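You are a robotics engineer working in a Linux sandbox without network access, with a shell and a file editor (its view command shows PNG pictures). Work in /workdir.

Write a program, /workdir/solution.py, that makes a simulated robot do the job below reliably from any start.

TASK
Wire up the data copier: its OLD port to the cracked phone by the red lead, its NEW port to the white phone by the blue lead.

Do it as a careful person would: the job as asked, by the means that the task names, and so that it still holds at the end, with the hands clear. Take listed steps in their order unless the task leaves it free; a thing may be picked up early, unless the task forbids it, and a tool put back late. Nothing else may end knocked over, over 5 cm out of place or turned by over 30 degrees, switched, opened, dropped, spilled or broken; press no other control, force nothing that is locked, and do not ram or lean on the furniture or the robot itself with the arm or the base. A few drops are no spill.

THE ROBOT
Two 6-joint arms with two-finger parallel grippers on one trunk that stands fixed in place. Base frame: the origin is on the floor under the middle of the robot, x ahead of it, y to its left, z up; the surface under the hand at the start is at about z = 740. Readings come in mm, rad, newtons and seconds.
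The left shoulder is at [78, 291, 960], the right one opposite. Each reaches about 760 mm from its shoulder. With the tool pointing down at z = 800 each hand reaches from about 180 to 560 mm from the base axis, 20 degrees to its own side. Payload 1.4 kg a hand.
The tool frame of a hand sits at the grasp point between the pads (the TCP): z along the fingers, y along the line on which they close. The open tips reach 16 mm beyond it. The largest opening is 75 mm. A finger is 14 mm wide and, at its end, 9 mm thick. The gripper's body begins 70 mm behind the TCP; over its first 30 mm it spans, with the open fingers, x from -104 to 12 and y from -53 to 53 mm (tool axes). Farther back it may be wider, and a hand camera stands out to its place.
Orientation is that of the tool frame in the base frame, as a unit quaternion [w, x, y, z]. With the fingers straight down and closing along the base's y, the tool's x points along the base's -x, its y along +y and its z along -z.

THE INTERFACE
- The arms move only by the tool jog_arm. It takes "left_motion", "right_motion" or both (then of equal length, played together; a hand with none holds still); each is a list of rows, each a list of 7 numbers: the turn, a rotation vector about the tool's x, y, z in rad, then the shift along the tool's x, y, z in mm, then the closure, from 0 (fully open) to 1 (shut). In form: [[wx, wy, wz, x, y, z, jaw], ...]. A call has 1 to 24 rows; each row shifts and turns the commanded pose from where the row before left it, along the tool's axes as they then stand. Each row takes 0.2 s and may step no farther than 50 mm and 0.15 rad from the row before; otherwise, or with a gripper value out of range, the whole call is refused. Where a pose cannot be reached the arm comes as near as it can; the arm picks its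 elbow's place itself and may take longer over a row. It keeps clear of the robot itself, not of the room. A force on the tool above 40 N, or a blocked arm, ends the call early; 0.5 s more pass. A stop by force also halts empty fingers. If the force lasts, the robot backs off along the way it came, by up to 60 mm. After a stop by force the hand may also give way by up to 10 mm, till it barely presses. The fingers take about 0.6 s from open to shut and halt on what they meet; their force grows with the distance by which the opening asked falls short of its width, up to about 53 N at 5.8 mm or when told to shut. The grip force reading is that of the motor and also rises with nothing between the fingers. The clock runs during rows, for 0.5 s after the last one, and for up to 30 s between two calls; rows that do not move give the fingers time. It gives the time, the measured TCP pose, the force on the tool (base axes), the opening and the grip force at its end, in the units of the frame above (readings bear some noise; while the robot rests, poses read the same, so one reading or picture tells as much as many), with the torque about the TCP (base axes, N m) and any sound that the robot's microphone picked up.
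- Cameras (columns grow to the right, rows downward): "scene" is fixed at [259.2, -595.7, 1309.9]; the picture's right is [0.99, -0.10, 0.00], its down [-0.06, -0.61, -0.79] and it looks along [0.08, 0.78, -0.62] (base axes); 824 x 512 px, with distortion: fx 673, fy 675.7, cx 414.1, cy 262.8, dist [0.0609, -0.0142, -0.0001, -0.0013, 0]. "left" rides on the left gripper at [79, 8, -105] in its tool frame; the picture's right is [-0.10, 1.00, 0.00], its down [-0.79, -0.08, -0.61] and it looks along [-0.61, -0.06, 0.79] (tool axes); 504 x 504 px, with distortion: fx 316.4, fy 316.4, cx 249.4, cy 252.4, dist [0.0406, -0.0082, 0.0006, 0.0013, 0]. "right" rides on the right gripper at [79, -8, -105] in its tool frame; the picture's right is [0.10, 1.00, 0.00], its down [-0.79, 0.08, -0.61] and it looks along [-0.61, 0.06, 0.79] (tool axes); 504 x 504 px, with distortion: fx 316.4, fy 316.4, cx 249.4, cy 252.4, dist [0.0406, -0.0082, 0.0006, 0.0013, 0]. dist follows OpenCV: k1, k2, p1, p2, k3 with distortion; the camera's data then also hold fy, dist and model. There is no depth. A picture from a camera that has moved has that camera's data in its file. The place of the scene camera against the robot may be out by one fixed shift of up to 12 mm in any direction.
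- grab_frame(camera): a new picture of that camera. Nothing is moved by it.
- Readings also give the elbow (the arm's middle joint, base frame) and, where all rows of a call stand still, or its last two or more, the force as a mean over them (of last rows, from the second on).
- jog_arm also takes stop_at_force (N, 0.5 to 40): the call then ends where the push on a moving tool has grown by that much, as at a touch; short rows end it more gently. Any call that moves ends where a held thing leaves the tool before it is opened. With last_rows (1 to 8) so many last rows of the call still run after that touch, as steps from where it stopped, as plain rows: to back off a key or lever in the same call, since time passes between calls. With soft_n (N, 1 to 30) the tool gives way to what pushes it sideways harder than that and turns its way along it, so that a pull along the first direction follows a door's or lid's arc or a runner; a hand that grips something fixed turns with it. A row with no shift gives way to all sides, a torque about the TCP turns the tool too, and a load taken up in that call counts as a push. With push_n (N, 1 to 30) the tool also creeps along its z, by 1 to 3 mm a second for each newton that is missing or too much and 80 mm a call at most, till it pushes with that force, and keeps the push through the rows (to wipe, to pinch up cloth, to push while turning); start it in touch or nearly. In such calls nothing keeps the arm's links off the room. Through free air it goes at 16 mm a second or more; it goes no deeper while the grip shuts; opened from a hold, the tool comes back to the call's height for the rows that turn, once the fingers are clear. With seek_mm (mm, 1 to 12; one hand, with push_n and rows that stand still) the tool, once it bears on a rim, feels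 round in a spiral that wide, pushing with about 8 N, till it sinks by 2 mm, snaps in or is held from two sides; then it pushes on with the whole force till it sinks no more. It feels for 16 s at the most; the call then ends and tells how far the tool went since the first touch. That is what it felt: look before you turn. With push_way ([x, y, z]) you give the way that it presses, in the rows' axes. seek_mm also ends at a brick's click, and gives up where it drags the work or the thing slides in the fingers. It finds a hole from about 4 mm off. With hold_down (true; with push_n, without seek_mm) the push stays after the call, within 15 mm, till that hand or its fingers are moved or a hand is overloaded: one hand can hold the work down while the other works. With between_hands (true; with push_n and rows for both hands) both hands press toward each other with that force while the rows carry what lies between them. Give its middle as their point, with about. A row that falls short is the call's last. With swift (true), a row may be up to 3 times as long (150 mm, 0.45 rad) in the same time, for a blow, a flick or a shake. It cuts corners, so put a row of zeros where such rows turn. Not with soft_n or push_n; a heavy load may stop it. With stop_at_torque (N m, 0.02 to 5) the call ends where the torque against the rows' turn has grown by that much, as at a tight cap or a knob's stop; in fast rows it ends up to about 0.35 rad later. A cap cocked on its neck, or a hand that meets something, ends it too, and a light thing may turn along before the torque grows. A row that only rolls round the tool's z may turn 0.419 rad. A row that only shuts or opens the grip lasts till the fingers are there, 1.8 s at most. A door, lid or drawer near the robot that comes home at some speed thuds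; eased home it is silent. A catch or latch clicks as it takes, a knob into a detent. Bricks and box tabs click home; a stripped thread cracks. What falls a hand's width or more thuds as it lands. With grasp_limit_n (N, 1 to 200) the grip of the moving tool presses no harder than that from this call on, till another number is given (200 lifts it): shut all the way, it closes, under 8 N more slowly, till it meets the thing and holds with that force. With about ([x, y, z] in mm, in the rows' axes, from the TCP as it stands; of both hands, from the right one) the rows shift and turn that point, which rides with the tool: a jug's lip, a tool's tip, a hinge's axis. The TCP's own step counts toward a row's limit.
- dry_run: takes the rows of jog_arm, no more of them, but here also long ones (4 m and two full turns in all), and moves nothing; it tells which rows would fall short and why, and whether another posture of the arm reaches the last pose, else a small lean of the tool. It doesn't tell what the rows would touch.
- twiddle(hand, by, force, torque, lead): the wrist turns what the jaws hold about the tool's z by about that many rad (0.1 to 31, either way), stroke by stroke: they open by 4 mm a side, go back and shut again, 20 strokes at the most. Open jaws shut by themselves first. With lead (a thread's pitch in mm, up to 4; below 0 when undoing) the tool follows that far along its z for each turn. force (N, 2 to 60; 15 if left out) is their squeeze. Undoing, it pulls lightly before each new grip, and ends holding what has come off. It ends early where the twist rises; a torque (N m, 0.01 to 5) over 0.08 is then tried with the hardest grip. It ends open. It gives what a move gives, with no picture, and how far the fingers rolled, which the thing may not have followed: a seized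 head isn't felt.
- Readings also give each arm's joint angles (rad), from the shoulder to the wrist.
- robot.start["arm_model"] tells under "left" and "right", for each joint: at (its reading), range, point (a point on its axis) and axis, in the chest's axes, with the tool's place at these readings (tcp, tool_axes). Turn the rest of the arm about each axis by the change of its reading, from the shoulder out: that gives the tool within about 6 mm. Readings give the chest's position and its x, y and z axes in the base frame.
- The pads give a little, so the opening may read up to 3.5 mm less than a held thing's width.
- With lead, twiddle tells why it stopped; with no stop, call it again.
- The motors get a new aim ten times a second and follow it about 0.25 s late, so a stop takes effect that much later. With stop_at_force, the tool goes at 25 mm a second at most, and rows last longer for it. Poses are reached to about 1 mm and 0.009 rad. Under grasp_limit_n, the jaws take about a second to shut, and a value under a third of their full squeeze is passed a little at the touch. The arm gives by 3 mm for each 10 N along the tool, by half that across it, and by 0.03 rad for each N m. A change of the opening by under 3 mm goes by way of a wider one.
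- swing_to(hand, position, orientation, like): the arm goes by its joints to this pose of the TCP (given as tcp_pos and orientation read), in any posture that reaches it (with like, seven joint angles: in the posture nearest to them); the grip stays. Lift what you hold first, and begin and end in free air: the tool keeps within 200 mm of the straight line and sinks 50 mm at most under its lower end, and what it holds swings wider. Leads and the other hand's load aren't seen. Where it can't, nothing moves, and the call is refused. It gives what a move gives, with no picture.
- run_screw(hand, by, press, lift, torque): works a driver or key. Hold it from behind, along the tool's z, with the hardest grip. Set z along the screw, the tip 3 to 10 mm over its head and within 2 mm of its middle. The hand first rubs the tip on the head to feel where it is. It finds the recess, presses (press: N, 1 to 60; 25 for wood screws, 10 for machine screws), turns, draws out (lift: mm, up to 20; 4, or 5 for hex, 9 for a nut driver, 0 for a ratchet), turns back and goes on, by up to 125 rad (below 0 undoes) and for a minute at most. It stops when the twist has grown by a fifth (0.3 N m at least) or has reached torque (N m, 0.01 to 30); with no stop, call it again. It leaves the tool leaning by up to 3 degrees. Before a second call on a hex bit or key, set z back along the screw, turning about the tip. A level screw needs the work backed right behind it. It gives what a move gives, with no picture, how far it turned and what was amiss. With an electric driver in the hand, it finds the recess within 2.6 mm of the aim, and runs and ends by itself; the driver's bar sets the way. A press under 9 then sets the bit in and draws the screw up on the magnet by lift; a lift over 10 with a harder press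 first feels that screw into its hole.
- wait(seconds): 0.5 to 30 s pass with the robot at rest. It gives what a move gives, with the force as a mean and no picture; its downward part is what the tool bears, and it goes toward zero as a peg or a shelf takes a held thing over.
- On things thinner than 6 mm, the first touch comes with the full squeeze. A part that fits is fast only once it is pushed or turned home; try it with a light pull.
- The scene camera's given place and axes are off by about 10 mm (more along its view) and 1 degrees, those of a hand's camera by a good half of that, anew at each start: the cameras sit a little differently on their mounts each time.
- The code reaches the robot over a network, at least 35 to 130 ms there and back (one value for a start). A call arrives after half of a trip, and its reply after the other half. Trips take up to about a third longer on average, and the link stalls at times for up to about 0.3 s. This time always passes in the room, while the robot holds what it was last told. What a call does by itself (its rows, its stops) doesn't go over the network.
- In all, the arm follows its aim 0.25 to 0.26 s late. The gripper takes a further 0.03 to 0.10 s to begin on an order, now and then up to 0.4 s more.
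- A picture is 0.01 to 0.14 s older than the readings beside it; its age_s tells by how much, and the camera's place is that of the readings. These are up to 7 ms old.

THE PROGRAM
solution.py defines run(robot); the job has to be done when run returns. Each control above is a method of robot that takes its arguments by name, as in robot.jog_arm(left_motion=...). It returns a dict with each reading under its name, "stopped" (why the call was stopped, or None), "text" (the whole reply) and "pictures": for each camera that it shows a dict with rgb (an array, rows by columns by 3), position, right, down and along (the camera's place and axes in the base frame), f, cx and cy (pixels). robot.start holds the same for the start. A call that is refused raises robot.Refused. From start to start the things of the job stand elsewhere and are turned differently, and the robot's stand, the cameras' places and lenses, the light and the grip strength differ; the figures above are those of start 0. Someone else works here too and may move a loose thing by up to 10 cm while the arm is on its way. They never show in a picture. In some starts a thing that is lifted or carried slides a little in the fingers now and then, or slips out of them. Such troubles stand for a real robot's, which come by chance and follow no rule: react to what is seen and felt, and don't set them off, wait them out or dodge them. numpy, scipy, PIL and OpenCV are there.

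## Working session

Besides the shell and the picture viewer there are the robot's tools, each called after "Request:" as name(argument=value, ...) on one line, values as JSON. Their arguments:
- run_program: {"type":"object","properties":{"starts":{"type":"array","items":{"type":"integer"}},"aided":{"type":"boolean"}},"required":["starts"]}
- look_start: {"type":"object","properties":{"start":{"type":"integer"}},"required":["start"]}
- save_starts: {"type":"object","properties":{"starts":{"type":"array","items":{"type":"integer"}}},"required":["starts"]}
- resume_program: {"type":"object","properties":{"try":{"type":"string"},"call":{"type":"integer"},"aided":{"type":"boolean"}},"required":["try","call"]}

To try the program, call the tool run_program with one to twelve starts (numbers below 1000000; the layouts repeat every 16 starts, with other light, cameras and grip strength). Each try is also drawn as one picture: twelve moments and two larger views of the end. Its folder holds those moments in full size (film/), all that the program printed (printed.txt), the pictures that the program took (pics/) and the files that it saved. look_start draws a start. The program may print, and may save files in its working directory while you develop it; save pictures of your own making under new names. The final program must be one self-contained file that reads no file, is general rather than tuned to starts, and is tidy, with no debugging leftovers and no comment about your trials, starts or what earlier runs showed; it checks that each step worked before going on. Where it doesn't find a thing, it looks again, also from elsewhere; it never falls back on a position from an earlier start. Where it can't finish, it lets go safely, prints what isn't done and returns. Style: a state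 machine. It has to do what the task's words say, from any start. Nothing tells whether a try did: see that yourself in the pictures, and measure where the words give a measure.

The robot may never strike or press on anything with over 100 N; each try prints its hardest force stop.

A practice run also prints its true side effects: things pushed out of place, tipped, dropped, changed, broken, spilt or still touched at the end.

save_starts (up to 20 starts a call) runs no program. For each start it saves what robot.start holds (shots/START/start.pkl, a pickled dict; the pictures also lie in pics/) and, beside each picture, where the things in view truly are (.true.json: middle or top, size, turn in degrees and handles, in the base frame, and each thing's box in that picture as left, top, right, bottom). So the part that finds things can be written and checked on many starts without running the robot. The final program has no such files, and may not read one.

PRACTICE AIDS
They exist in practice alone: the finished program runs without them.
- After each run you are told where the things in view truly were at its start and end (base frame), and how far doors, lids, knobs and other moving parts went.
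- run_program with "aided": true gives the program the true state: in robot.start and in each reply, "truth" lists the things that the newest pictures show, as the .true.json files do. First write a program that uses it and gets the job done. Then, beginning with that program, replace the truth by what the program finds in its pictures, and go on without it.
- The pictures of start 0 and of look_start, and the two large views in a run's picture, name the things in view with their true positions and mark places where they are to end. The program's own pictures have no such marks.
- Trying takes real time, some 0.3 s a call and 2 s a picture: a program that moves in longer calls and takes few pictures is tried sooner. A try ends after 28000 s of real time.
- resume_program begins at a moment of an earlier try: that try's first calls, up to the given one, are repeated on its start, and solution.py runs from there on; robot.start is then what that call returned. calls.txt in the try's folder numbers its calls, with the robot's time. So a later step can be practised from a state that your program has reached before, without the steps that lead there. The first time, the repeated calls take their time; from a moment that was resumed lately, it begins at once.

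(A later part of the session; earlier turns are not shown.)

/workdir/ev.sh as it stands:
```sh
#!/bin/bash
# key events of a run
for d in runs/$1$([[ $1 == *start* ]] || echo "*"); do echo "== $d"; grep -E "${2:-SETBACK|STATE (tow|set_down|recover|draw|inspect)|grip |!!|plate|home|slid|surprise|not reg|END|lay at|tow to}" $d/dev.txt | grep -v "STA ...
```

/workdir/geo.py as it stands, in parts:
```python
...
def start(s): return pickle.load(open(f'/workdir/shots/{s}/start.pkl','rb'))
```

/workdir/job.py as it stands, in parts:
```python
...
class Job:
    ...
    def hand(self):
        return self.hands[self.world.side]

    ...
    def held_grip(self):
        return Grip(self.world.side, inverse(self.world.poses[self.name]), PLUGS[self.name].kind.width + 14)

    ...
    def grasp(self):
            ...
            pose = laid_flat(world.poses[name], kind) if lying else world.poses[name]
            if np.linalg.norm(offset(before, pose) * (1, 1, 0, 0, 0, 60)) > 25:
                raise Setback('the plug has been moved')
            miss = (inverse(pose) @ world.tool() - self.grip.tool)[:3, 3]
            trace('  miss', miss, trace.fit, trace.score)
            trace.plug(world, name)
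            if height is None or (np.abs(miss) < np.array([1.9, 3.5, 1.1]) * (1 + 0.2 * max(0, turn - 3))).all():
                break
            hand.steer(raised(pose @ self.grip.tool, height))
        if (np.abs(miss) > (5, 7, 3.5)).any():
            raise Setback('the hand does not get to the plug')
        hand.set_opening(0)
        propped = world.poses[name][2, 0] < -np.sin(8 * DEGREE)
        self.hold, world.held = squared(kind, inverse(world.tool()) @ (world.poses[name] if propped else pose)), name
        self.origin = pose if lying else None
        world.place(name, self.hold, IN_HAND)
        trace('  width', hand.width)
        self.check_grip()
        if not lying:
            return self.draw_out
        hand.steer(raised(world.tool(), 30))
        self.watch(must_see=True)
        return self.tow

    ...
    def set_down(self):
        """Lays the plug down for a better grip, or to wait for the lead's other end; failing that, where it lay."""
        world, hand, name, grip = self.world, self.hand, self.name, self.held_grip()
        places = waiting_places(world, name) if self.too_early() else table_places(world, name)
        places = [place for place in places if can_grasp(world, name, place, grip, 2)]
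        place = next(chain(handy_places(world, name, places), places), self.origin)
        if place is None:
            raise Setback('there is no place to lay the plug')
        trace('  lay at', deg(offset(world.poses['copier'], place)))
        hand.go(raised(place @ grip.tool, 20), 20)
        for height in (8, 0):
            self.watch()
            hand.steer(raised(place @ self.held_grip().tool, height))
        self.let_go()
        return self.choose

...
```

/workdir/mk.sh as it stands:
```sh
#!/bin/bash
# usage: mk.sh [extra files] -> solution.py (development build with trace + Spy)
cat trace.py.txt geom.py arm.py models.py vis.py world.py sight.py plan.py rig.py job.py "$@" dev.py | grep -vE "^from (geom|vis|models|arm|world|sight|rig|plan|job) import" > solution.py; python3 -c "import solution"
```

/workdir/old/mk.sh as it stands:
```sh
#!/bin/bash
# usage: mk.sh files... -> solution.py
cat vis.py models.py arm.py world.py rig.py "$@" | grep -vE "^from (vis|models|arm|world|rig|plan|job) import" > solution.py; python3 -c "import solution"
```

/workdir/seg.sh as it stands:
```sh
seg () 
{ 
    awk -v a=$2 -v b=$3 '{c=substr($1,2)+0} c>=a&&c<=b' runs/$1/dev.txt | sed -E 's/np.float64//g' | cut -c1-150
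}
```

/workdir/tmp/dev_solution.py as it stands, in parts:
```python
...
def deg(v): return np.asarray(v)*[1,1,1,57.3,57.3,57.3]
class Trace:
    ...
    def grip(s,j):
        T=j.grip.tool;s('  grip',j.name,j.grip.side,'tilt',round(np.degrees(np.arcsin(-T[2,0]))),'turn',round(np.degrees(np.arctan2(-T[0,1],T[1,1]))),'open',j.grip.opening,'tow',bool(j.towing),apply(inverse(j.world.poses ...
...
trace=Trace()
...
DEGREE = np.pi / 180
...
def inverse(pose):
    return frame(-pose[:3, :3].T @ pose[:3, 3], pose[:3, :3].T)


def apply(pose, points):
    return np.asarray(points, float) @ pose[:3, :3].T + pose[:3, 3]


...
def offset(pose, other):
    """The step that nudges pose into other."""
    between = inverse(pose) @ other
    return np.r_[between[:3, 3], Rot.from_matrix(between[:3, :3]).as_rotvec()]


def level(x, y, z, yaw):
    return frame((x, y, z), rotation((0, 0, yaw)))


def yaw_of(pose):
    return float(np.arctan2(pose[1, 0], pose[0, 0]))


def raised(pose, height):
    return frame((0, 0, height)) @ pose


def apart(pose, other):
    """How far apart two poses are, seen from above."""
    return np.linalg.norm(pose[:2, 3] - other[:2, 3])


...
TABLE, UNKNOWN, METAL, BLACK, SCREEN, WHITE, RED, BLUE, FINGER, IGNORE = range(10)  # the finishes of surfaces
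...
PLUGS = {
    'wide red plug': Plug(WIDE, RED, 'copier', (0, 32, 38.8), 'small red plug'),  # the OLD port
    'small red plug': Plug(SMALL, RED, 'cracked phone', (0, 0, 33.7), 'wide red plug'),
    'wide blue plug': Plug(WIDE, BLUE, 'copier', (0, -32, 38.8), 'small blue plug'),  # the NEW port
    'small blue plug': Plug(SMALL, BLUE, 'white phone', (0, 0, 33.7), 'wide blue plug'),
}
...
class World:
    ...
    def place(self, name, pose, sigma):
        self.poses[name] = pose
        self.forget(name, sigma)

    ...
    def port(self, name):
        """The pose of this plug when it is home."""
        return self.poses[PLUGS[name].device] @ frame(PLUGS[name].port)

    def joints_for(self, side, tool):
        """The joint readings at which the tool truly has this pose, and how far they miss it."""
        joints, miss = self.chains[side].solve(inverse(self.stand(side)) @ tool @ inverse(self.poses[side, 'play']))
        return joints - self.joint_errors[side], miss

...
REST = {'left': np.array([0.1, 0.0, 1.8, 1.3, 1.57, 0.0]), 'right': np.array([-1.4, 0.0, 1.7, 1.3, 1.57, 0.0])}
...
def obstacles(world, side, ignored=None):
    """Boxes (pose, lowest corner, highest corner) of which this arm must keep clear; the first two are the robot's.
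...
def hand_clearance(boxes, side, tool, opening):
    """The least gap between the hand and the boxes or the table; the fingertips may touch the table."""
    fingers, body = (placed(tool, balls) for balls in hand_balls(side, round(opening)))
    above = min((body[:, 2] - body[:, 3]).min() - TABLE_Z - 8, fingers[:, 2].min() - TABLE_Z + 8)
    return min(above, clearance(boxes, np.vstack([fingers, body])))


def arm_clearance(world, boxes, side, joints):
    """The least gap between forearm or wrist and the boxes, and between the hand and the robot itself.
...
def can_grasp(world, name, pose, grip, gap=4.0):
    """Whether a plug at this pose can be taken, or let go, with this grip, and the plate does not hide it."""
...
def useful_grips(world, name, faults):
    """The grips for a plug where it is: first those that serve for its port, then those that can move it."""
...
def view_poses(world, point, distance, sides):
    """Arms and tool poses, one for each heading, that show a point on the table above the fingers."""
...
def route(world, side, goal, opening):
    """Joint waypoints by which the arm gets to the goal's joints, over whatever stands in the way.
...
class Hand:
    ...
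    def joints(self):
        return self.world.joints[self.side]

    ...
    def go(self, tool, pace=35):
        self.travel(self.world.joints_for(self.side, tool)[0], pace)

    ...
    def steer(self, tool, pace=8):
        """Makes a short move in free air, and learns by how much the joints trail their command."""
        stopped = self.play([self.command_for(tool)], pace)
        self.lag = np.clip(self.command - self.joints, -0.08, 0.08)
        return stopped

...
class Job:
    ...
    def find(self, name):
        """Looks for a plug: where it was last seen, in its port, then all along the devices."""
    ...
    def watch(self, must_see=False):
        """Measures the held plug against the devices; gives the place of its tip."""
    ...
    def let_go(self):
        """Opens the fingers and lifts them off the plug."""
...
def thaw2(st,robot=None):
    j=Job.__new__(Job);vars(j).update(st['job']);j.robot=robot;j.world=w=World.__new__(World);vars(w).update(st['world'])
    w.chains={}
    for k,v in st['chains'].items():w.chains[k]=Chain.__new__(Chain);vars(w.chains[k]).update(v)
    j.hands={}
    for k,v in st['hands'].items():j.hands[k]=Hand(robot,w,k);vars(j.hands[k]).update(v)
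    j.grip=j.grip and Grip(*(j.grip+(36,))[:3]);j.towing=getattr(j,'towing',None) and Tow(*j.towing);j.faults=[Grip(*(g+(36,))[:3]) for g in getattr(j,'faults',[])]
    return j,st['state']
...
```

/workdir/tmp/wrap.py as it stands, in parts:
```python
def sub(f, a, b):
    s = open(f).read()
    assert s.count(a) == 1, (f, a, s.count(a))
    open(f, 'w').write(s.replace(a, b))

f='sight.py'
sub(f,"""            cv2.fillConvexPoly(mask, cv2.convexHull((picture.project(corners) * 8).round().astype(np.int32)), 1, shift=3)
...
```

```bash
cd /workdir && cat > t48.py <<'EOF'
import pickle,glob,numpy as np,re,sys
np.set_printoptions(precision=1,suppress=True,linewidth=200)
rows=[]
for d in sorted(glob.glob('runs/02[789]*')+glob.glob('runs/03*')):
    try:L=pickle.load(open(d+'/log.pkl','rb'))
    except Exception:continue
    st={};miss={}
    for l in open(d+'/dev.txt'):
        m=re.match(r'c(\d+) p\d+ STATE (\w+)',l)
        if m:st[int(m[1])]=m[2]
        m=re.match(r'c(\d+) p\d+\s+miss \[(.*?)\]',l)
        if m:miss[int(m[1])]=m[2]
    for i,(k,r) in enumerate(L):
        if k!='jog_arm':continue
        s=st[max(c for c in st if c<i)];side=list(r['args'])[0].split('_')[0]
        rows.append((s,np.linalg.norm(r[side+'_contact_force']),d[5:],i,np.array(r[side+'_contact_force']),miss.get(i+1)))
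for s in sorted({r[0] for r in rows}):
    f=np.array([r[1] for r in rows if r[0]==s]);print(s,len(f),np.percentile(f,[50,90,99,100]))
for r in sorted(rows,key=lambda r:-r[1])[:25]:print(r[0],round(r[1]),*r[2:])
L=pickle.load(open('runs/031_start42018/log.pkl','rb'))
for i in range(90,107):
    k,r=L[i]
    if k=='jog_arm':print(i,np.array(r['args']['left_motion'])[:,3:6].sum(0),len(r['args']['left_motion']),np.array(r['left_tcp_pos']),np.array(r['left_contact_force']),np.array(r['left_joint angles']).round(3)*57.3)
EOF
python3 t48.py
```

```text
begin 30 [1.2 1.8 2.8 3.1]
carry 501 [2.1 4.6 6.9 8.2]
draw_out 11 [4.9 8.5 9.  9.1]
enter 421 [ 4.3  8.3 11.4 12.4]
grasp 1055 [ 2.3  5.5  9.3 14.6]
inspect 135 [ 2.   5.3  8.1 10. ]
locate 479 [1.9 4.4 8.  8.8]
make_room 34 [1.2 3.1 3.8 3.8]
recover 44 [1.9 3.2 4.8 5.5]
release 360 [2.4 6.1 8.6 9.6]
seat 222 [ 3.4  7.3  9.6 11. ]
set_down 169 [2.1 4.4 8.5 8.8]
survey 34 [1.2 2.6 4.4 4.5]
tow 29 [2.2 4.3 6.  6.6]
withdraw 48 [1.7 3.4 4.7 5. ]
grasp 15 031_start42018 96 [-4.6  7.3 11.8] -2.8  1.1  0.3
grasp 13 031_start64040 66 [-8.   5.7  8.7] -2.   0.1  3.4
grasp 13 031_start86063 121 [-1.5 -3.8 12.3] -1.1 -1.   1.7
enter 12 028_start1284 153 [ 1.2  4.  11.7] None
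enter 12 027_start51 67 [-10.    7.1   1.7] None
enter 12 029_start2006 75 [-8.4  8.5  1. ] None
enter 12 028_start167 71 [-9.9  6.3  2.4] None
grasp 12 027_start40 187 [-3.1 -2.3 11.1]  1.3  2.  -1. 
enter 11 028_start167 77 [-9.   6.7  2.4] None
grasp 11 031_start42018 94 [-4.2  5.7  9. ] -2.9  1.   0.4
enter 11 030_start2022 73 [-8.2  7.8  0.9] None
grasp 11 029_start2006 192 [-1.9 -2.3 10.9] -0.4 -1.3 -0.4
enter 11 027_start49 82 [-7.6  8.1  1.8] None
seat 11 028_start1615 77 [-8.   6.7  3.4] None
enter 11 029_start2016 70 [-9.3  5.4  0.7] None
enter 11 029_start2009 33 [-7.9  7.   0.9] None
enter 11 028_start651 67 [-9.8  4.  -0.1] None
seat 11 028_start1284 244 [-7.5  7.3  1. ] None
enter 10 027_start38 83 [-8.   6.5  1.5] None
grasp 10 031_start31007 20 [-3.1  0.8  9.9] -0.3 -1.3  0.3
enter 10 027_start38 79 [-7.   7.6  0.7] None
enter 10 030_start2016 135 [-5.5  8.7  0.8] None
enter 10 031_start53030 173 [-2.1  3.5 -9.4] None
grasp 10 031_start53030 196 [-2.3 -2.6  9.5]  3.9 -2.   2. 
grasp 10 031_start64040 62 [-2.7  3.1  9.2] -1.7  0.1  3.2
90 [14.5  3.  20.2] 4 [299.2  25.2 790.5] [0.1 0.6 1.5] [ 48.1  19.4   0.  134.9  -8.   89.3   4.1]
92 [13.6  0.  16.6] 3 [294.8  27.8 764.8] [ 1.3  0.1 -0.4] [ 48.2  23.9   0.  137.1 -14.5  89.3   4.1]
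94 [ 2.8 -0.8 10.1] 2 [295.   28.4 757.9] [-4.2  5.7  9. ] [ 48.2  25.7   0.  136.9 -15.8  89.    3.8]
96 [-1.3 -1.   3.2] 1 [295.1  28.5 757.7] [-4.6  7.3 11.8] [ 48.1  25.8   0.  136.9 -15.8  88.9   3.8]
98 [-4.9 -1.4 -2.3] 1 [300.8  21.  760.7] [0.4 1.7 0.7] [ 48.3  25.8   0.  135.5 -15.5  89.    3.8]
100 [ 9.2 -0.4  1.8] 2 [301.6  20.7 757.3] [-0.5  0.7  1.7] [ 48.2  26.7   0.  135.5 -16.2  89.    3.8]
102 [ 2.3 -0.9 -6.7] 1 [296.3  24.3 762. ] [ 0.5 -0.2 -0.9] [ 48.6  25.    0.  136.  -14.5  89.    4.2]
104 [4.3 1.8 5.6] 1 [296.6  25.1 757.5] [-1.4  1.5  1.9] [ 48.6  25.9   0.  136.9 -16.7  89.3   4.1]
106 [0. 0. 0.] 2 [297.3  23.5 756.7] [-2.7  1.8  5.3] [ 48.4  26.    0.  137.1 -17.3  89.1   4.1]
```

```bash
cd /workdir && cat > tmp/e.py <<'EOF'
exec(open('tmp/wrap.py').read().split("f='sight.py'")[0])
sub('job.py',"""            hand.steer(raised(pose @ self.grip.tool, height))
""","""            hand.steer(raised(pose @ self.grip.tool, height), 8 if height > 0 else 3)
""")
sub('job.py',"""        if not lying:
            return self.draw_out
""","""        if not lying:
            return self.draw_out if self.towing else self.seat
""")
sub('job.py',"""            hand.steer(raised(place @ self.held_grip().tool, height))
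""","""            hand.steer(raised(place @ self.held_grip().tool, height), 4)
""")
EOF
python3 tmp/e.py; sleep 560; tail -n +24 tmp/survey.txt
```

```text
   5 172 w:l34 | s:l28 | w:l34/15 tow [-92. 257.][-110.  -40.] | s:r4 | w:l34/15 32
   6 212 w:l34 | s:l28 | w:l34 tow [-178.  205.][-90. -80.] | s:r8/-27* | w:l34 29
   7 182 w:l34 | s:l28 | w:l8/-27* tow [-69. 255.][-110.  -40.] | s:r4 | w:l0/-15* 57
   8 207 w:l34 | s:l28 | w:l-8/-15* tow [-124.  193.][ -70. -100.] | s:r4/-15* | w:l-8/-15* 61
   9 230 w:l34 | s:l28 | w:l8/-27* tow [-150.  252.][-90. -40.] | s:r8 | w:l0/-15* 58
   10 137 w:l34 | s:l28 | w:l28/-15* tow [ 15. 186.][ -70. -100.] | s:r4/-15* | w:l28/-15* 45
   11 136 w:l34 | s:l28 | w:l34 tow [ 11. 192.][ -50. -100.] | s:r8/-15* | w:l34 28
   12 245 w:l34 | s:l28 | w:r34/155* tow [-179.  244.][-90. -40.] | s:r8 | w:l0/-27* 71
   13 218 w:l34 | s:l28 | s:NONE | w:l34 40
   14 188 w:l34/-15 | s:l28 | w:l34/-15 tow [-73. 177.][ -50. -120.] | s:r4/-15* | w:l34/-15 18
   15 204 w:l34 | s:l28 | w:l34/-15 tow [-103.  173.][ -50. -120.] | s:r4/-15* | w:l34/-15 17
429,100 [ 374. -233.] direct: [['l34', 'r34', 'l40', 'r40'], ['r28', 'l34', 'r34', 'l40'], ['l34', 'r34', 'l40', 'r40'], ['r8', 'r4']]
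   0 145 w:l34 | s:l34 | w:l40 tow [ 26. 194.][-90. -80.] | s:r8/-27* | w:l34 26
   1 230 w:l34 | s:l40/15* | w:r4/180* tow [-123.  256.][-90. -40.] | s:r8 | w:r4/180* 47
   2 187 w:l34 | s:r28 | w:l34/-15 tow [ 11. 232.][-110.  -40.] | s:r4 | w:l34/-15 27
   3 182 w:l34 | s:r28 | w:l34/-15 tow [-42. 178.][ -30. -120.] | s:r8/-27* | w:l34/-15 28
   4 165 w:l34/-15 | s:r28 | w:r-15/-27* tow [-46. 178.][ -50. -120.] | s:r4/-15* | w:r-15* 60
   5 172 w:l34 | s:l34 | w:l34/15 tow [-92. 257.][-110.  -40.] | s:r4 | w:l34/15 20
```

```bash
cd /workdir && cat > scramble.py <<'EOF'
# dev only: first shifts some plugs to random places, to make layouts that were not seen
import zlib
class Scrambled(Job):
    def begin(s):
        s.rng=np.random.default_rng(zlib.crc32(str(s.robot.start['left_tcp_pos']).encode()));s.todo=[str(n) for n in s.rng.permutation(list(PLUGS))];s.mix=False
        return super().begin()
    def make_room(s):
        s.mix=False
        while s.todo:
            n=s.name=s.todo.pop()
            if s.find(PLUGS[n].partner) and s.find(n):
                s.grip=next(useful_grips(s.world,n,[]),None)
                if s.grip:s.mix=True;return s.grasp
        if s.todo==[]:
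            s.todo=None;trace('SCRAMBLED');s.setbacks=0;s.faults=[]
            for n in PLUGS:s.world.poses.pop(n,None)
            return s.survey
        return super().make_room()
    def choose(s):
        return s.make_room if s.todo is not None else super().choose()
    def tow(s):
        if not s.mix:return super().tow()
        w,n,g=s.world,s.name,s.held_grip();C=w.poses['copier'];place=s.origin
        for _ in range(300):
            d=s.rng.uniform(-75,75,2);P=level(*(s.origin[:2,3]+d),s.origin[2,3],yaw_of(s.origin)+s.rng.uniform(-35,35)*DEGREE)
            x,y,_=apply(inverse(C),P[:3,3]);rel=offset(C,P)[5]
            if np.linalg.norm(d)<35 or not -175<x<-25 or abs(rel)>50*DEGREE:continue
            if not 140<apart(P,w.poses[PLUGS[n].partner])<200:continue
            ys=[offset(C,w.poses[o])[1] for o in PLUGS if o in w.poses and PLUGS[o].colour!=PLUGS[n].colour]
            if ys and (y<max(ys)+55 if PLUGS[n].colour==RED else y>min(ys)-55):continue
            if can_grasp(w,n,P,g,3):place=P;break
        trace('  SCRAMBLE',n,deg(offset(C,s.origin))[[0,1,5]],deg(offset(C,place))[[0,1,5]])
        s.hand.go(raised(place@g.tool,20),20)
        for h in(8,0):s.watch();s.hand.steer(raised(place@s.held_grip().tool,h),4)
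        s.let_go();return s.make_room
def run(robot):
    j=Scrambled(robot);j.run(j.begin)
EOF
./mk.sh scramble.py; sleep 420; tail -n +47 tmp/survey.txt | grep -E "direct|NONE|180"; wc -l tmp/survey.txt
```

```text
   13 218 w:l34 | s:l34 | s:NONE | w:l34 41
379,200 [ 409. -127.] direct: [['l34', 'r34', 'l40', 'r40'], ['l28', 'l34', 'l40', 'l22'], ['l34', 'r34', 'l40', 'r40'], ['r8', 'r4']]
52 tmp/survey.txt
```

Request:
run_program(starts=[3001,3002,3003,3004,3005,3012], aided=true)

```text
start 3001: the program ran to its end; ended at 569 s after 276 calls; force stops 0; side effects: none; picture: runs/032_start3001/film.png
truly, at the start (base frame, mm): red data lead middle [449.0, 81.0, 742.0]; wide red plug middle [516.0, -14.0, 744.0], turned -93.0 degrees; small red plug middle [546.0, 138.0, 744.0], turned -111.0 degrees; blue data lead middle [259.0, -77.0, 742.0]; wide blue plug middle [360.0, -20.0, 744.0], turned -112.0 degrees; small blue plug middle [323.0, -170.0, 744.0], turned -94.0 degrees; mailer left inner wall middle [199.0, -303.0, 741.0], turned to 0.0 degrees (shut 90.0, open 0.0); mailer left wall top middle [174.0, -328.0, 741.0], turned to 0.0 degrees (shut 90.0, open 0.0); mailer left outer wall middle [149.0, -353.0, 741.0], turned to -0.0 degrees (shut 90.0, open 0.0)
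truly, at the end (base frame, mm): red data lead middle [488.0, 21.0, 765.0]; wide red plug middle [493.0, -94.0, 779.0], turned -135.0 degrees; small red plug middle [601.0, 14.0, 774.0], turned -135.0 degrees; blue data lead middle [332.0, -134.0, 764.0]; wide blue plug middle [448.0, -139.0, 780.0], turned -135.0 degrees; small blue plug middle [340.0, -248.0, 774.0], turned -135.0 degrees; mailer left inner wall middle [199.0, -303.0, 741.0], turned to 0.0 degrees (shut 90.0, open 0.0); mailer left wall top middle [174.0, -328.0, 741.0], turned to 0.0 degrees (shut 90.0, open 0.0); mailer left outer wall middle [149.0, -353.0, 741.0], turned to -0.0 degrees (shut 90.0, open 0.0); mailer left back ear middle [203.0, -423.0, 741.0], turned to 0.0 degrees (shut 90.0, open 0.0)
truly, parts that move: mailer left inner wall turns from 90 (shut) to 0 (open) degrees: 0 at the start, 0 to 0 on the way, 0 at the end; mailer left wall top turns from 90 (shut) to 0 (open) degrees: 0 at the start, 0 to 0 on the way, 0 at the end; mailer left outer wall turns from 90 (shut) to 0 (open) degrees: -0 at the start, -0 to -0 on the way, -0 at the end; mailer left back ear turns from 90 (shut) to 0 (open) degrees: 0 at the start, 0 to 0 on the way, 0 at the end; mailer left lid wing turns from 90 (shut) to 0 (open) degrees: 0 at the start, 0 to 0 on the way, 0 at the end; mailer back wall turns from 90 (shut) to 0 (open) degrees: -0 at the start, -0 to -0 on the way, -0 at the end; mailer lid turns from 90 (shut) to 0 (open) degrees: -0 at the start, -0 to -0 on the way, -0 at the end; mailer tuck flap turns from 90 (shut) to 0 (open) degrees: -0 at the start, -0 to -0 on the way, -0 at the end
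small red plug: the hand does not get to the plug
All four plugs are home.

start 3002: the program ran to its end; ended at 556 s after 269 calls; force stops 0; side effects: none; picture: runs/032_start3002/film.png
truly, at the start (base frame, mm): red data lead middle [505.0, 217.0, 742.0]; wide red plug middle [435.0, 124.0, 744.0], turned -165.0 degrees; small red plug middle [589.0, 143.0, 744.0], turned 177.0 degrees; blue data lead middle [236.0, -19.0, 742.0]; wide blue plug middle [351.0, -32.0, 744.0], turned -148.0 degrees; small blue plug middle [233.0, -132.0, 744.0], turned -130.0 degrees; mailer left inner wall middle [199.0, -232.0, 741.0], turned to 0.0 degrees (shut 90.0, open 0.0); mailer left wall top middle [175.0, -257.0, 741.0], turned to 0.0 degrees (shut 90.0, open 0.0); mailer left outer wall middle [149.0, -282.0, 741.0], turned to -0.0 degrees (shut 90.0, open 0.0)
truly, at the end (base frame, mm): red data lead middle [488.0, 92.0, 765.0]; wide red plug middle [493.0, -23.0, 779.0], turned -135.0 degrees; small red plug middle [601.0, 85.0, 775.0], turned -134.0 degrees; blue data lead middle [332.0, -64.0, 763.0]; wide blue plug middle [448.0, -69.0, 779.0], turned -135.0 degrees; small blue plug middle [340.0, -177.0, 774.0], turned -135.0 degrees; mailer left inner wall middle [199.0, -232.0, 741.0], turned to 0.0 degrees (shut 90.0, open 0.0); mailer left wall top middle [175.0, -257.0, 741.0], turned to 0.0 degrees (shut 90.0, open 0.0); mailer left outer wall middle [149.0, -282.0, 741.0], turned to -0.0 degrees (shut 90.0, open 0.0); mailer left back ear middle [203.0, -352.0, 741.0], turned to 0.0 degrees (shut 90.0, open 0.0); mailer left lid wing middle [260.0, -421.0, 741.0], turned to 0.0 degrees (shut 90.0, open 0.0)
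truly, parts that move: mailer left inner wall turns from 90 (shut) to 0 (open) degrees: 0 at the start, 0 to 0 on the way, 0 at the end; mailer left wall top turns from 90 (shut) to 0 (open) degrees: 0 at the start, 0 to 0 on the way, 0 at the end; mailer left outer wall turns from 90 (shut) to 0 (open) degrees: -0 at the start, -0 to -0 on the way, -0 at the end; mailer left back ear turns from 90 (shut) to 0 (open) degrees: 0 at the start, 0 to 0 on the way, 0 at the end; mailer left lid wing turns from 90 (shut) to 0 (open) degrees: 0 at the start, 0 to 0 on the way, 0 at the end; mailer back wall turns from 90 (shut) to 0 (open) degrees: -0 at the start, -0 to -0 on the way, -0 at the end; mailer lid turns from 90 (shut) to 0 (open) degrees: -0 at the start, -0 to -0 on the way, -0 at the end; mailer tuck flap turns from 90 (shut) to 0 (open) degrees: -0 at the start, -0 to -0 on the way, -0 at the end
All four plugs are home.

start 3003: the program ran to its end; ended at 706 s after 307 calls; force stops 0; side effects: none; picture: runs/032_start3003/film.png
truly, at the start (base frame, mm): red data lead middle [460.0, 132.0, 742.0]; wide red plug middle [458.0, 16.0, 744.0], turned -129.0 degrees; small red plug middle [572.0, 121.0, 744.0], turned -147.0 degrees; blue data lead middle [260.0, -58.0, 742.0]; wide blue plug middle [370.0, -94.0, 744.0], turned -160.0 degrees; small blue plug middle [234.0, -167.0, 744.0], turned -142.0 degrees; mailer left inner wall middle [199.0, -232.0, 741.0], turned to 0.0 degrees (shut 90.0, open 0.0); mailer left wall top middle [175.0, -257.0, 741.0], turned to 0.0 degrees (shut 90.0, open 0.0); mailer left outer wall middle [149.0, -282.0, 741.0], turned to -0.0 degrees (shut 90.0, open 0.0); mailer left back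 ear middle [203.0, -352.0, 741.0], turned to 0.0 degrees (shut 90.0, open 0.0)
truly, at the end (base frame, mm): red data lead middle [488.0, 92.0, 761.0]; wide red plug middle [493.0, -23.0, 779.0], turned -135.0 degrees; small red plug middle [601.0, 85.0, 774.0], turned -135.0 degrees; blue data lead middle [332.0, -64.0, 764.0]; wide blue plug middle [448.0, -69.0, 779.0], turned -135.0 degrees; small blue plug middle [340.0, -177.0, 774.0], turned -135.0 degrees; mailer left inner wall middle [199.0, -232.0, 741.0], turned to 0.0 degrees (shut 90.0, open 0.0)
truly, parts that move: mailer left inner wall turns from 90 (shut) to 0 (open) degrees: 0 at the start, 0 to 0 on the way, 0 at the end; mailer left wall top turns from 90 (shut) to 0 (open) degrees: 0 at the start, 0 to 0 on the way, 0 at the end; mailer left outer wall turns from 90 (shut) to 0 (open) degrees: -0 at the start, -0 to -0 on the way, -0 at the end; mailer left back ear turns from 90 (shut) to 0 (open) degrees: 0 at the start, 0 to 0 on the way, 0 at the end; mailer left lid wing turns from 90 (shut) to 0 (open) degrees: 0 at the start, 0 to 0 on the way, 0 at the end; mailer back wall turns from 90 (shut) to 0 (open) degrees: -0 at the start, -0 to -0 on the way, -0 at the end; mailer lid turns from 90 (shut) to 0 (open) degrees: -0 at the start, -0 to -0 on the way, -0 at the end; mailer tuck flap turns from 90 (shut) to 0 (open) degrees: -0 at the start, -0 to -0 on the way, -0 at the end
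wide blue plug: there is no clear way
wide blue plug: there is no clear way
wide blue plug: there is no clear way
wide blue plug: there is no clear way
wide blue plug: there is no clear way
wide blue plug: there is no clear way
wide blue plug: there is no clear way
wide blue plug: there is no clear way
wide blue plug: there is no clear way
wide blue plug: there is no clear way
All four plugs are home.

start 3004: the program ran to its end; ended at 610 s after 266 calls; force stops 0; side effects: none; picture: runs/032_start3004/film.png
truly, at the start (base frame, mm): red data lead middle [488.0, 168.0, 742.0]; wide red plug middle [427.0, 70.0, 744.0], turned -160.0 degrees; small red plug middle [578.0, 102.0, 744.0], turned -178.0 degrees; blue data lead middle [226.0, -46.0, 742.0]; wide blue plug middle [317.0, 26.0, 744.0], turned -103.0 degrees; small blue plug middle [303.0, -128.0, 744.0], turned -85.0 degrees
truly, at the end (base frame, mm): red data lead middle [453.0, 57.0, 764.0]; wide red plug middle [457.0, -59.0, 780.0], turned -135.0 degrees; small red plug middle [566.0, 49.0, 774.0], turned -135.0 degrees; blue data lead middle [297.0, -99.0, 763.0]; wide blue plug middle [412.0, -104.0, 779.0], turned -135.0 degrees; small blue plug middle [304.0, -212.0, 774.0], turned -135.0 degrees; mailer left inner wall middle [164.0, -267.0, 741.0], turned to 0.0 degrees (shut 90.0, open 0.0); mailer left lid wing middle [224.0, -457.0, 741.0], turned to 0.0 degrees (shut 90.0, open 0.0)
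truly, parts that move: mailer left inner wall turns from 90 (shut) to 0 (open) degrees: 0 at the start, 0 to 0 on the way, 0 at the end; mailer left wall top turns from 90 (shut) to 0 (open) degrees: 0 at the start, 0 to 0 on the way, 0 at the end; mailer left outer wall turns from 90 (shut) to 0 (open) degrees: -0 at the start, -0 to -0 on the way, -0 at the end; mailer left back ear turns from 90 (shut) to 0 (open) degrees: 0 at the start, 0 to 0 on the way, 0 at the end; mailer left lid wing turns from 90 (shut) to 0 (open) degrees: 0 at the start, 0 to 0 on the way, 0 at the end; mailer back wall turns from 90 (shut) to 0 (open) degrees: -0 at the start, -0 to -0 on the way, -0 at the end; mailer lid turns from 90 (shut) to 0 (open) degrees: -0 at the start, -0 to -0 on the way, -0 at the end; mailer right lid wing turns from 90 (shut) to 0 (open) degrees: 0 at the start, 0 to 0 on the way, 0 at the end
All four plugs are home.

start 3005: the program ran to its end; ended at 696 s after 335 calls; force stops 0; side effects: none; picture: runs/032_start3005/film.png
truly, at the start (base frame, mm): red data lead middle [471.0, 98.0, 742.0]; wide red plug middle [462.0, -18.0, 744.0], turned -133.0 degrees; small red plug middle [582.0, 80.0, 744.0], turned -151.0 degrees; blue data lead middle [247.0, -48.0, 742.0]; wide blue plug middle [362.0, -61.0, 744.0], turned -148.0 degrees; small blue plug middle [243.0, -160.0, 744.0], turned -130.0 degrees; mailer left inner wall middle [129.0, -303.0, 741.0], turned to 0.0 degrees (shut 90.0, open 0.0)
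truly, at the end (base frame, mm): red data lead middle [417.0, 21.0, 764.0]; wide red plug middle [422.0, -94.0, 779.0], turned -135.0 degrees; small red plug middle [531.0, 14.0, 774.0], turned -135.0 degrees; blue data lead middle [261.0, -135.0, 764.0]; wide blue plug middle [377.0, -139.0, 780.0], turned -135.0 degrees; small blue plug middle [269.0, -248.0, 774.0], turned -134.0 degrees; mailer left inner wall middle [129.0, -303.0, 741.0], turned to 0.0 degrees (shut 90.0, open 0.0); mailer left wall top middle [104.0, -328.0, 741.0], turned to 0.0 degrees (shut 90.0, open 0.0); mailer left outer wall middle [78.0, -353.0, 741.0], turned to -0.0 degrees (shut 90.0, open 0.0); mailer left back ear middle [133.0, -423.0, 741.0], turned to 0.0 degrees (shut 90.0, open 0.0); mailer left lid wing middle [189.0, -492.0, 741.0], turned to 0.0 degrees (shut 90.0, open 0.0)
truly, parts that move: mailer left inner wall turns from 90 (shut) to 0 (open) degrees: 0 at the start, 0 to 0 on the way, 0 at the end; mailer left back ear turns from 90 (shut) to 0 (open) degrees: 0 at the start, 0 to 0 on the way, 0 at the end; mailer left lid wing turns from 90 (shut) to 0 (open) degrees: 0 at the start, 0 to 0 on the way, 0 at the end; mailer lid turns from 90 (shut) to 0 (open) degrees: -0 at the start, -0 to -0 on the way, -0 at the end; mailer tuck flap turns from 90 (shut) to 0 (open) degrees: -0 at the start, -0 to -0 on the way, -0 at the end; mailer left wall top turns from 90 (shut) to 0 (open) degrees: 0 at the start, 0 to 0 on the way, 0 at the end; mailer left outer wall turns from 90 (shut) to 0 (open) degrees: -0 at the start, -0 to -0 on the way, -0 at the end; mailer back wall turns from 90 (shut) to 0 (open) degrees: -0 at the start, -0 to -0 on the way, -0 at the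 end
wide blue plug: the hand does not get to the plug
All four plugs are home.

start 3012: the program ran to its end; ended at 677 s after 309 calls; force stops 0; side effects: none; picture: runs/032_start3012/film.png
truly, at the start (base frame, mm): red data lead middle [335.0, 49.0, 742.0]; wide red plug middle [340.0, -67.0, 744.0], turned -126.0 degrees; small red plug middle [447.0, 45.0, 744.0], turned -144.0 degrees; blue data lead middle [142.0, -157.0, 742.0]; wide blue plug middle [252.0, -119.0, 744.0], turned -123.0 degrees; small blue plug middle [187.0, -260.0, 744.0], turned -105.0 degrees; mailer left inner wall middle [129.0, -303.0, 741.0], turned to 0.0 degrees (shut 90.0, open 0.0); mailer left wall top middle [104.0, -328.0, 741.0], turned to 0.0 degrees (shut 90.0, open 0.0); mailer left outer wall middle [78.0, -353.0, 741.0], turned to -0.0 degrees (shut 90.0, open 0.0); mailer left back ear middle [133.0, -423.0, 741.0], turned to 0.0 degrees (shut 90.0, open 0.0); mailer left lid wing middle [189.0, -492.0, 741.0], turned to 0.0 degrees (shut 90.0, open 0.0)
truly, at the end (base frame, mm): red data lead middle [417.0, 21.0, 762.0]; wide red plug middle [422.0, -94.0, 779.0], turned -135.0 degrees; small red plug middle [531.0, 14.0, 774.0], turned -135.0 degrees; blue data lead middle [261.0, -135.0, 762.0]; wide blue plug middle [377.0, -139.0, 779.0], turned -135.0 degrees; small blue plug middle [269.0, -248.0, 774.0], turned -135.0 degrees; mailer left inner wall middle [129.0, -303.0, 741.0], turned to 0.0 degrees (shut 90.0, open 0.0); mailer left wall top middle [104.0, -328.0, 741.0], turned to 0.0 degrees (shut 90.0, open 0.0); mailer left outer wall middle [78.0, -353.0, 741.0], turned to -0.0 degrees (shut 90.0, open 0.0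); mailer left back ear middle [133.0, -423.0, 741.0], turned to 0.0 degrees (shut 90.0, open 0.0); mailer left lid wing middle [189.0, -492.0, 741.0], turned to 0.0 degrees (shut 90.0, open 0.0)
truly, parts that move: mailer left inner wall turns from 90 (shut) to 0 (open) degrees: 0 at the start, 0 to 0 on the way, 0 at the end; mailer left wall top turns from 90 (shut) to 0 (open) degrees: 0 at the start, 0 to 0 on the way, 0 at the end; mailer left outer wall turns from 90 (shut) to 0 (open) degrees: -0 at the start, -0 to -0 on the way, -0 at the end; mailer left back ear turns from 90 (shut) to 0 (open) degrees: 0 at the start, 0 to 0 on the way, 0 at the end; mailer left lid wing turns from 90 (shut) to 0 (open) degrees: 0 at the start, 0 to 0 on the way, 0 at the end; mailer back wall turns from 90 (shut) to 0 (open) degrees: -0 at the start, -0 to -0 on the way, -0 at the end; mailer lid turns from 90 (shut) to 0 (open) degrees: -0 at the start, -0 to -0 on the way, -0 at the end; mailer tuck flap turns from 90 (shut) to 0 (open) degrees: -0 at the start, -0 to -0 on the way, -0 at the end
All four plugs are home.
```

```bash
cd /workdir && ./ev.sh 032_start3003 "SETBACK|STATE (insp|withd|rep)|travel|home" | tail -n 42 | head -30; ./ev.sh 032 "SETBACK the|SCRAMBLE " | cut -c1-110 | uniq | head -50; . seg.sh; grep -B22 "SETBACK" runs/032_start3001/dev.txt | grep -E "miss|grip|SETB" | cut -c1-120;  grep -B22 "SETBACK" runs/032_start3005/dev.txt | grep -E "miss|grip|SETB" | cut -c1-120
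```

```text
c247 p107 travel left (1, (2.0)) err [-2.9 -0.7 -0.9  0.3 -0.4  0.2]
c269 p118   home wide blue plug 0.93 [ 0.3 -0.1  0.   0.2 -0.1  0. ]
c269 p118 STATE inspect wide blue plug
c270 p118 travel left (1, (11.1)) err [ 0.1  0.7 -1.3 -0.1 -0.4  0. ]
c270 p118 SETBACK there is no clear way
c272 p118 STATE inspect wide blue plug
c274 p118 travel right (9, (9.2)) err [ 0.3  2.7 -1.   0.   0.   0.1]
c275 p119   home wide red plug 0.93 [-0.  -0.1  0.  -0.1 -0.   0. ]
c275 p119 SETBACK there is no clear way
c277 p119 STATE inspect wide blue plug
c278 p119 travel right (1, (9.2)) err [ 3.8 -0.9  2.9  0.6  0.1  0. ]
c279 p120   home wide red plug 0.93 [ 0.  -0.1  0.  -0.2  0.   0.1]
c279 p120 SETBACK there is no clear way
c281 p120 STATE inspect wide blue plug
c282 p120 travel right (1, (9.2)) err [ 2.3  0.5  0.3  0.1 -0.1  0.2]
c283 p121   home wide red plug 0.93 [ 0.1 -0.1  0.  -0.  -0.1  0. ]
c283 p121 SETBACK there is no clear way
c285 p121 STATE inspect wide blue plug
c286 p121 travel right (1, (9.2)) err [ 3.6 -0.4  0.9  0.4  0.1 -0.2]
c287 p122   home wide red plug 0.93 [ 0.1 -0.1  0.  -0.  -0.  -0.1]
c287 p122 SETBACK there is no clear way
c289 p122 STATE inspect wide blue plug
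c290 p122 travel right (1, (9.2)) err [-2.7  1.6 -5.8  0.1  0.1  0.2]
c291 p123   home wide red plug 0.93 [-0.2 -0.   0.  -0.2 -0.   0.1]
c291 p123 SETBACK there is no clear way
c293 p123 STATE inspect wide blue plug
c294 p123 travel right (1, (9.2)) err [ 0.7  1.7 -0.6  0.3  0.1  0.2]
c295 p124   home wide red plug 0.93 [-0.2 -0.   0.  -0.1 -0.   0.2]
c295 p124 SETBACK there is no clear way
c297 p124 STATE inspect wide blue plug
== runs/032_start3001
c20 p8   SCRAMBLE wide blue plug [-147.6   -3.3   23.2] [-150.6   41.8   15.9]
c42 p17   SCRAMBLE wide red plug [-44.4 115.5  42.4] [-109.7   96.6   41. ]
c71 p30 SETBACK the hand does not get to the plug
c89 p37   SCRAMBLE small blue plug [ -69.4 -131.1   16.7] [-49.7 -98.6  14.5]
== runs/032_start3002
c20 p8   SCRAMBLE small red plug [-55.6 207.3 -48.3] [-93.3 217.8 -47.2]
c42 p17   SCRAMBLE wide red plug [-145.6   88.5  -24.8] [-131.2   51.4    8.7]
c64 p26   SCRAMBLE wide blue plug [-93.7 -77.4 -12.9] [-143.6  -31.7  -42.6]
c86 p35   SCRAMBLE small blue plug [-156.6 -139.9    0.5] [-121.5 -182.6  -24. ]
== runs/032_start3003
c20 p8   SCRAMBLE wide blue plug [ -38.1 -110.8  -25.6] [-75.8 -76.2 -12.1]
c43 p17   SCRAMBLE small blue plug [ -82.4 -254.2   -7.5] [ -53.8 -221.4  -29.7]
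c67 p26   SCRAMBLE wide red plug [-52.   37.    5.9] [-92.6  30.3  38.6]
c89 p35   SCRAMBLE small red plug [-60.5 170.6   4.5] [-80.4 212.7  12.3]
c270 p118 SETBACK there is no clear way
c275 p119 SETBACK there is no clear way
c279 p120 SETBACK there is no clear way
c283 p121 SETBACK there is no clear way
c287 p122 SETBACK there is no clear way
c291 p123 SETBACK there is no clear way
c295 p124 SETBACK there is no clear way
c299 p125 SETBACK there is no clear way
c303 p126 SETBACK there is no clear way
c307 p127 SETBACK there is no clear way
== runs/032_start3004
c20 p8   SCRAMBLE wide blue plug [-162.1    0.6   31.6] [-107.8   23.6   31.4]
c42 p17   SCRAMBLE small red plug [-33.8 221.2 -42.7] [-26.4 271.  -25.2]
c65 p26   SCRAMBLE small blue plug [ -66.1 -114.5   45.2] [ -26.9 -101.2   18.9]
c89 p35   SCRAMBLE wide red plug [-113.8   94.5  -27. ] [-76.7  95.5 -10. ]
== runs/032_start3005
c20 p9   SCRAMBLE small blue plug [ -80.1 -139.8    5.3] [ -52.2 -167.   -20.4]
c44 p18   SCRAMBLE small red plug [-11.1 265.2 -15.6] [-40.2 296.5   7.6]
c72 p30   SCRAMBLE wide red plug [-25.2 114.9   3.1] [-30.5 151.5 -28.7]
c101 p43 SETBACK the hand does not get to the plug
== runs/032_start3012
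c20 p9   SCRAMBLE wide blue plug [-103.7 -102.5   12.3] [-112.8  -63.4   30.1]
c44 p18   SCRAMBLE wide red plug [-76.8  -4.    9.8] [-114.2    3.2    2.9]
c66 p27   SCRAMBLE small red plug [-81.8 145.9 -14.4] [-135.8  142.7   18.6]
c61 p25   miss [-2.6 -1.2  1.6] (47, 0, 0.73) 0.93
c63 p26   miss [-1.  -0.8  1.3] (47, 0, 0.75) 0.93
c65 p27   miss [-6.3 -0.2  9. ] (47, 0, 0.76) 0.65
c67 p28   miss [2.3 2.7 8.7] (6, 0, 0.72) 0.81
c69 p29   miss [3.7 2.1 5.2] (6, 0, 0.68) 0.82
c71 p30   miss [4.8 1.6 4.7] (6, 0, 0.67) 0.89
c71 p30 SETBACK the hand does not get to the plug
c85 p35   miss [-1.  -0.3 53.4] (6, 0, 0.97) 0.91
c87 p36   miss [ 0.7  0.1 37.9] (6, 0, 0.95) 0.91
c89 p37   miss [-2.8 -0.4  5.1] (6, 0, 0.95) 0.9
c91 p38   miss [-3.3 -0.4 -0. ] (6, 0, 0.96) 0.9
c93 p39   miss [-3.2 -0.3  0.2] (6, 0, 0.95) 0.9
c95 p40   miss [-3.3 -0.2  0.3] (6, 0, 0.95) 0.9
c97 p41   miss [-3.1 -0.2 -0. ] (6, 0, 0.96) 0.9
c99 p42   miss [3.3 2.  3.8] (6, 0, 0.96) 0.91
c101 p43   miss [8.4 3.4 0.1] (6, 0, 0.96) 0.9
c101 p43 SETBACK the hand does not get to the plug
```

```bash
cd /workdir && cat > t49.py <<'EOF'
import glob,re,numpy as np,collections
np.set_printoptions(precision=1,suppress=True,linewidth=200)
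G=[]
for d in sorted(glob.glob('runs/02[789]*')+glob.glob('runs/03*')):
    cur=None
    for l in open(d+'/dev.txt'):
        m=re.match(r'c(\d+) p\d+ STATE (\w+) (.*)',l)
        if m:
            if cur and cur['m']:G.append(cur)
            cur=dict(d=d[5:],c=m[1],n=m[3],m=[]) if m[2]=='grasp' else None
        m=re.match(r'c(\d+) p\d+\s+miss \[(.*?)\]',l)
        if m and cur:cur['m'].append(np.array(m[2].split(),float))
print(collections.Counter(len(g['m']) for g in G))
a=np.array([g['m'][3] for g in G if len(g['m'])>3]);print('first low',a.mean(0),a.std(0),np.percentile(a[:,0],[5,25,50,75,95]),np.percentile(a[:,2],[5,25,50,75,95]))
for g in G:
    if len(g['m'])>6:print(g['d'][4:],g['c'],g['n'][:7],' '.join(f'({m[0]:.1f},{m[1]:.0f},{m[2]:.1f})' for m in g['m'][2:]))
EOF
python3 t49.py; cat > t50.py <<'EOF'
from off import *
S=pickle.load(open('runs/032_start3003/states.pkl','rb'));j,st=thaw2(S[277]);w=j.world
np.set_printoptions(precision=2)
print(w.side,w.joints)
for side,tool in view_poses(w,np.r_[w.port('small red plug')[:2,3],740],200,['right','left']):
    q=w.joints_for(side,tool)[0];print(side,q,tool[:3,3],route(w,side,q,75) is not None,trace.route)
EOF
OMP_NUM_THREADS=1 python3 t50.py
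```

```text
Counter({4: 164, 5: 27, 9: 8, 6: 6, 7: 5, 8: 3})
first low [-0.2  0.1  0.2] [1.2 1.  0.9] [-2.5 -0.9 -0.2  0.6  1.5] [-1.2 -0.1  0.2  0.4  1.4]
start49 139 small b (-0.8,0,11.5) (-1.8,2,3.9) (-1.5,2,2.5) (-1.1,2,2.0) (-0.7,2,1.4)
start329 88 small b (1.6,-1,12.3) (1.2,-1,6.2) (1.0,-1,6.0) (-0.5,-0,5.5) (0.9,0,-0.4)
start974 13 wide re (-3.1,-1,4.7) (-2.7,-1,-0.1) (-2.7,-1,-0.0) (2.3,-1,2.4) (3.2,-1,-0.0) (-1.2,5,3.1) (0.5,5,2.9)
start2024 13 wide re (-0.5,0,12.6) (-3.0,-0,0.3) (-2.6,-0,0.4) (4.6,1,2.7) (3.6,1,0.2) (3.2,1,0.2)
start2024 209 wide bl (-0.6,1,12.2) (3.4,-0,2.0) (2.9,-1,2.2) (2.7,-1,2.7) (2.6,-1,2.3) (1.7,-1,2.5) (1.8,-1,2.4)
start42018 87 wide bl (-3.2,1,8.5) (-2.9,1,0.4) (-2.8,1,0.3) (6.5,1,5.1) (5.5,1,0.6) (0.6,-2,5.7) (-0.5,-1,1.0)
start53030 13 wide re (-1.0,-0,8.8) (-2.9,1,0.4) (3.1,-1,0.4) (3.1,-1,0.3) (2.1,-0,0.2)
start53030 187 wide bl (0.5,1,13.0) (4.1,-1,2.6) (3.9,-2,2.0) (2.6,-2,2.9) (3.0,-2,2.3) (1.9,-2,2.9) (2.1,-2,2.3)
start53030 246 wide re (0.1,0,12.4) (1.1,1,4.0) (-2.3,1,-5.2) (-2.4,1,-2.1) (2.2,2,3.8) (-0.6,-0,4.0) (-0.5,0,0.5)
start64040 49 small r (-1.4,0,10.5) (-1.7,0,3.4) (-1.8,0,3.4) (-2.1,0,3.5) (-1.7,0,3.2) (-2.0,0,3.4) (-2.0,0,3.4)
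start3001 53 small r (0.8,-1,11.8) (-2.6,-1,1.6) (-1.0,-1,1.3) (-6.3,-0,9.0) (2.3,3,8.7) (3.7,2,5.2) (4.8,2,4.7)
start3002 106 wide re (-3.2,1,8.8) (-3.7,1,-0.1) (-3.7,1,0.1) (5.3,-2,1.3) (4.3,-2,0.1) (-1.4,-1,0.2)
start3003 109 wide re (-2.8,-2,8.3) (-3.0,-2,0.4) (-2.6,-2,0.4) (4.6,-1,4.1) (3.4,-0,0.4) (2.5,-0,0.4)
start3005 55 wide re (1.7,-1,13.9) (-3.1,-2,0.1) (-2.9,-2,0.2) (3.3,-1,3.1) (1.7,-0,-0.1)
start3005 83 wide bl (-2.8,-0,5.1) (-3.3,-0,-0.0) (-3.2,-0,0.2) (-3.3,-0,0.3) (-3.1,-0,-0.0) (3.3,2,3.8) (8.4,3,0.1)
start3012 195 small b (-2.4,-3,10.0) (2.2,3,-1.3) (0.6,1,-1.6) (-1.7,-2,2.5) (0.0,-0,0.1)
right {'left': array([ 0.1 , -0.01,  1.8 ,  1.3 ,  1.57, -0.  ]), 'right': array([0.68, 1.13, 0.59, 1.37, 2.05, 1.44])}
left [ 0.34  1.03  0.97  0.67  1.38 -0.39] [586.6  109.99 812.97] True (1, np.float64(9.3))
left [0.44 1.01 1.01 0.64 1.75 0.32] [576.48  88.04 812.97] True (1, np.float64(6.0))
```

```bash
cd /workdir && cat > t50.py <<'EOF'
from off import *
S=pickle.load(open('runs/032_start3003/states.pkl','rb'));j,st=thaw2(S[277]);w=j.world
np.set_printoptions(precision=2)
side='right';goal=REST[side];start=w.joints[side];boxes=obstacles(w,side)
print(route(w,side,goal,75) is not None,trace.route,w.tool(side)[:3,3],w.tool(side,goal)[:3,3])
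for q in np.linspace(start,goal,16):
    T=w.tool(side,q);print(q,T[:3,3].round(),round(hand_clearance(boxes,side,T,75)),round(arm_clearance(w,boxes,side,q)),np.argmin([hand_clearance([b],side,T,75) for b in boxes]))
EOF
OMP_NUM_THREADS=1 python3 t50.py
```

```text
False (15, np.float64(-9.0)) [485.09   2.35 854.64] [ 113.54 -559.94 1012.37]
[0.68 1.13 0.59 1.37 2.05 1.44] [485.   2. 855.] 47 109 3
[0.54 1.05 0.67 1.37 2.01 1.34] [511. -61. 872.] 52 128 3
[0.4  0.98 0.74 1.36 1.98 1.25] [ 526. -126.  890.] 68 141 3
[0.26 0.9  0.82 1.36 1.95 1.15] [ 531. -191.  906.] 98 150 3
[0.12 0.83 0.89 1.35 1.92 1.06] [ 526. -255.  922.] 127 153 8
[-0.01  0.75  0.96  1.35  1.89  0.96] [ 512. -316.  937.] 102 153 5
[-0.15  0.68  1.04  1.34  1.86  0.86] [ 489. -373.  950.] 43 151 5
[-0.29  0.6   1.11  1.34  1.82  0.77] [ 459. -424.  963.] 1 116 5
[-0.43  0.53  1.18  1.33  1.79  0.67] [ 423. -468.  974.] -7 99 5
[-0.57  0.45  1.26  1.33  1.76  0.58] [ 381. -504.  984.] -18 105 5
[-0.71  0.38  1.33  1.32  1.73  0.48] [ 337. -533.  993.] -8 114 5
[-0.85  0.3   1.41  1.32  1.7   0.38] [ 290. -554. 1000.] 6 117 5
[-0.98  0.23  1.48  1.31  1.67  0.29] [ 243. -566. 1005.] 22 105 5
[-1.12  0.15  1.55  1.31  1.63  0.19] [ 197. -571. 1009.] 44 95 5
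[-1.26  0.08  1.63  1.3   1.6   0.1 ] [ 154. -568. 1012.] 58 85 5
[-1.4   0.    1.7   1.3   1.57  0.  ] [ 114. -560. 1012.] 85 76 5
```

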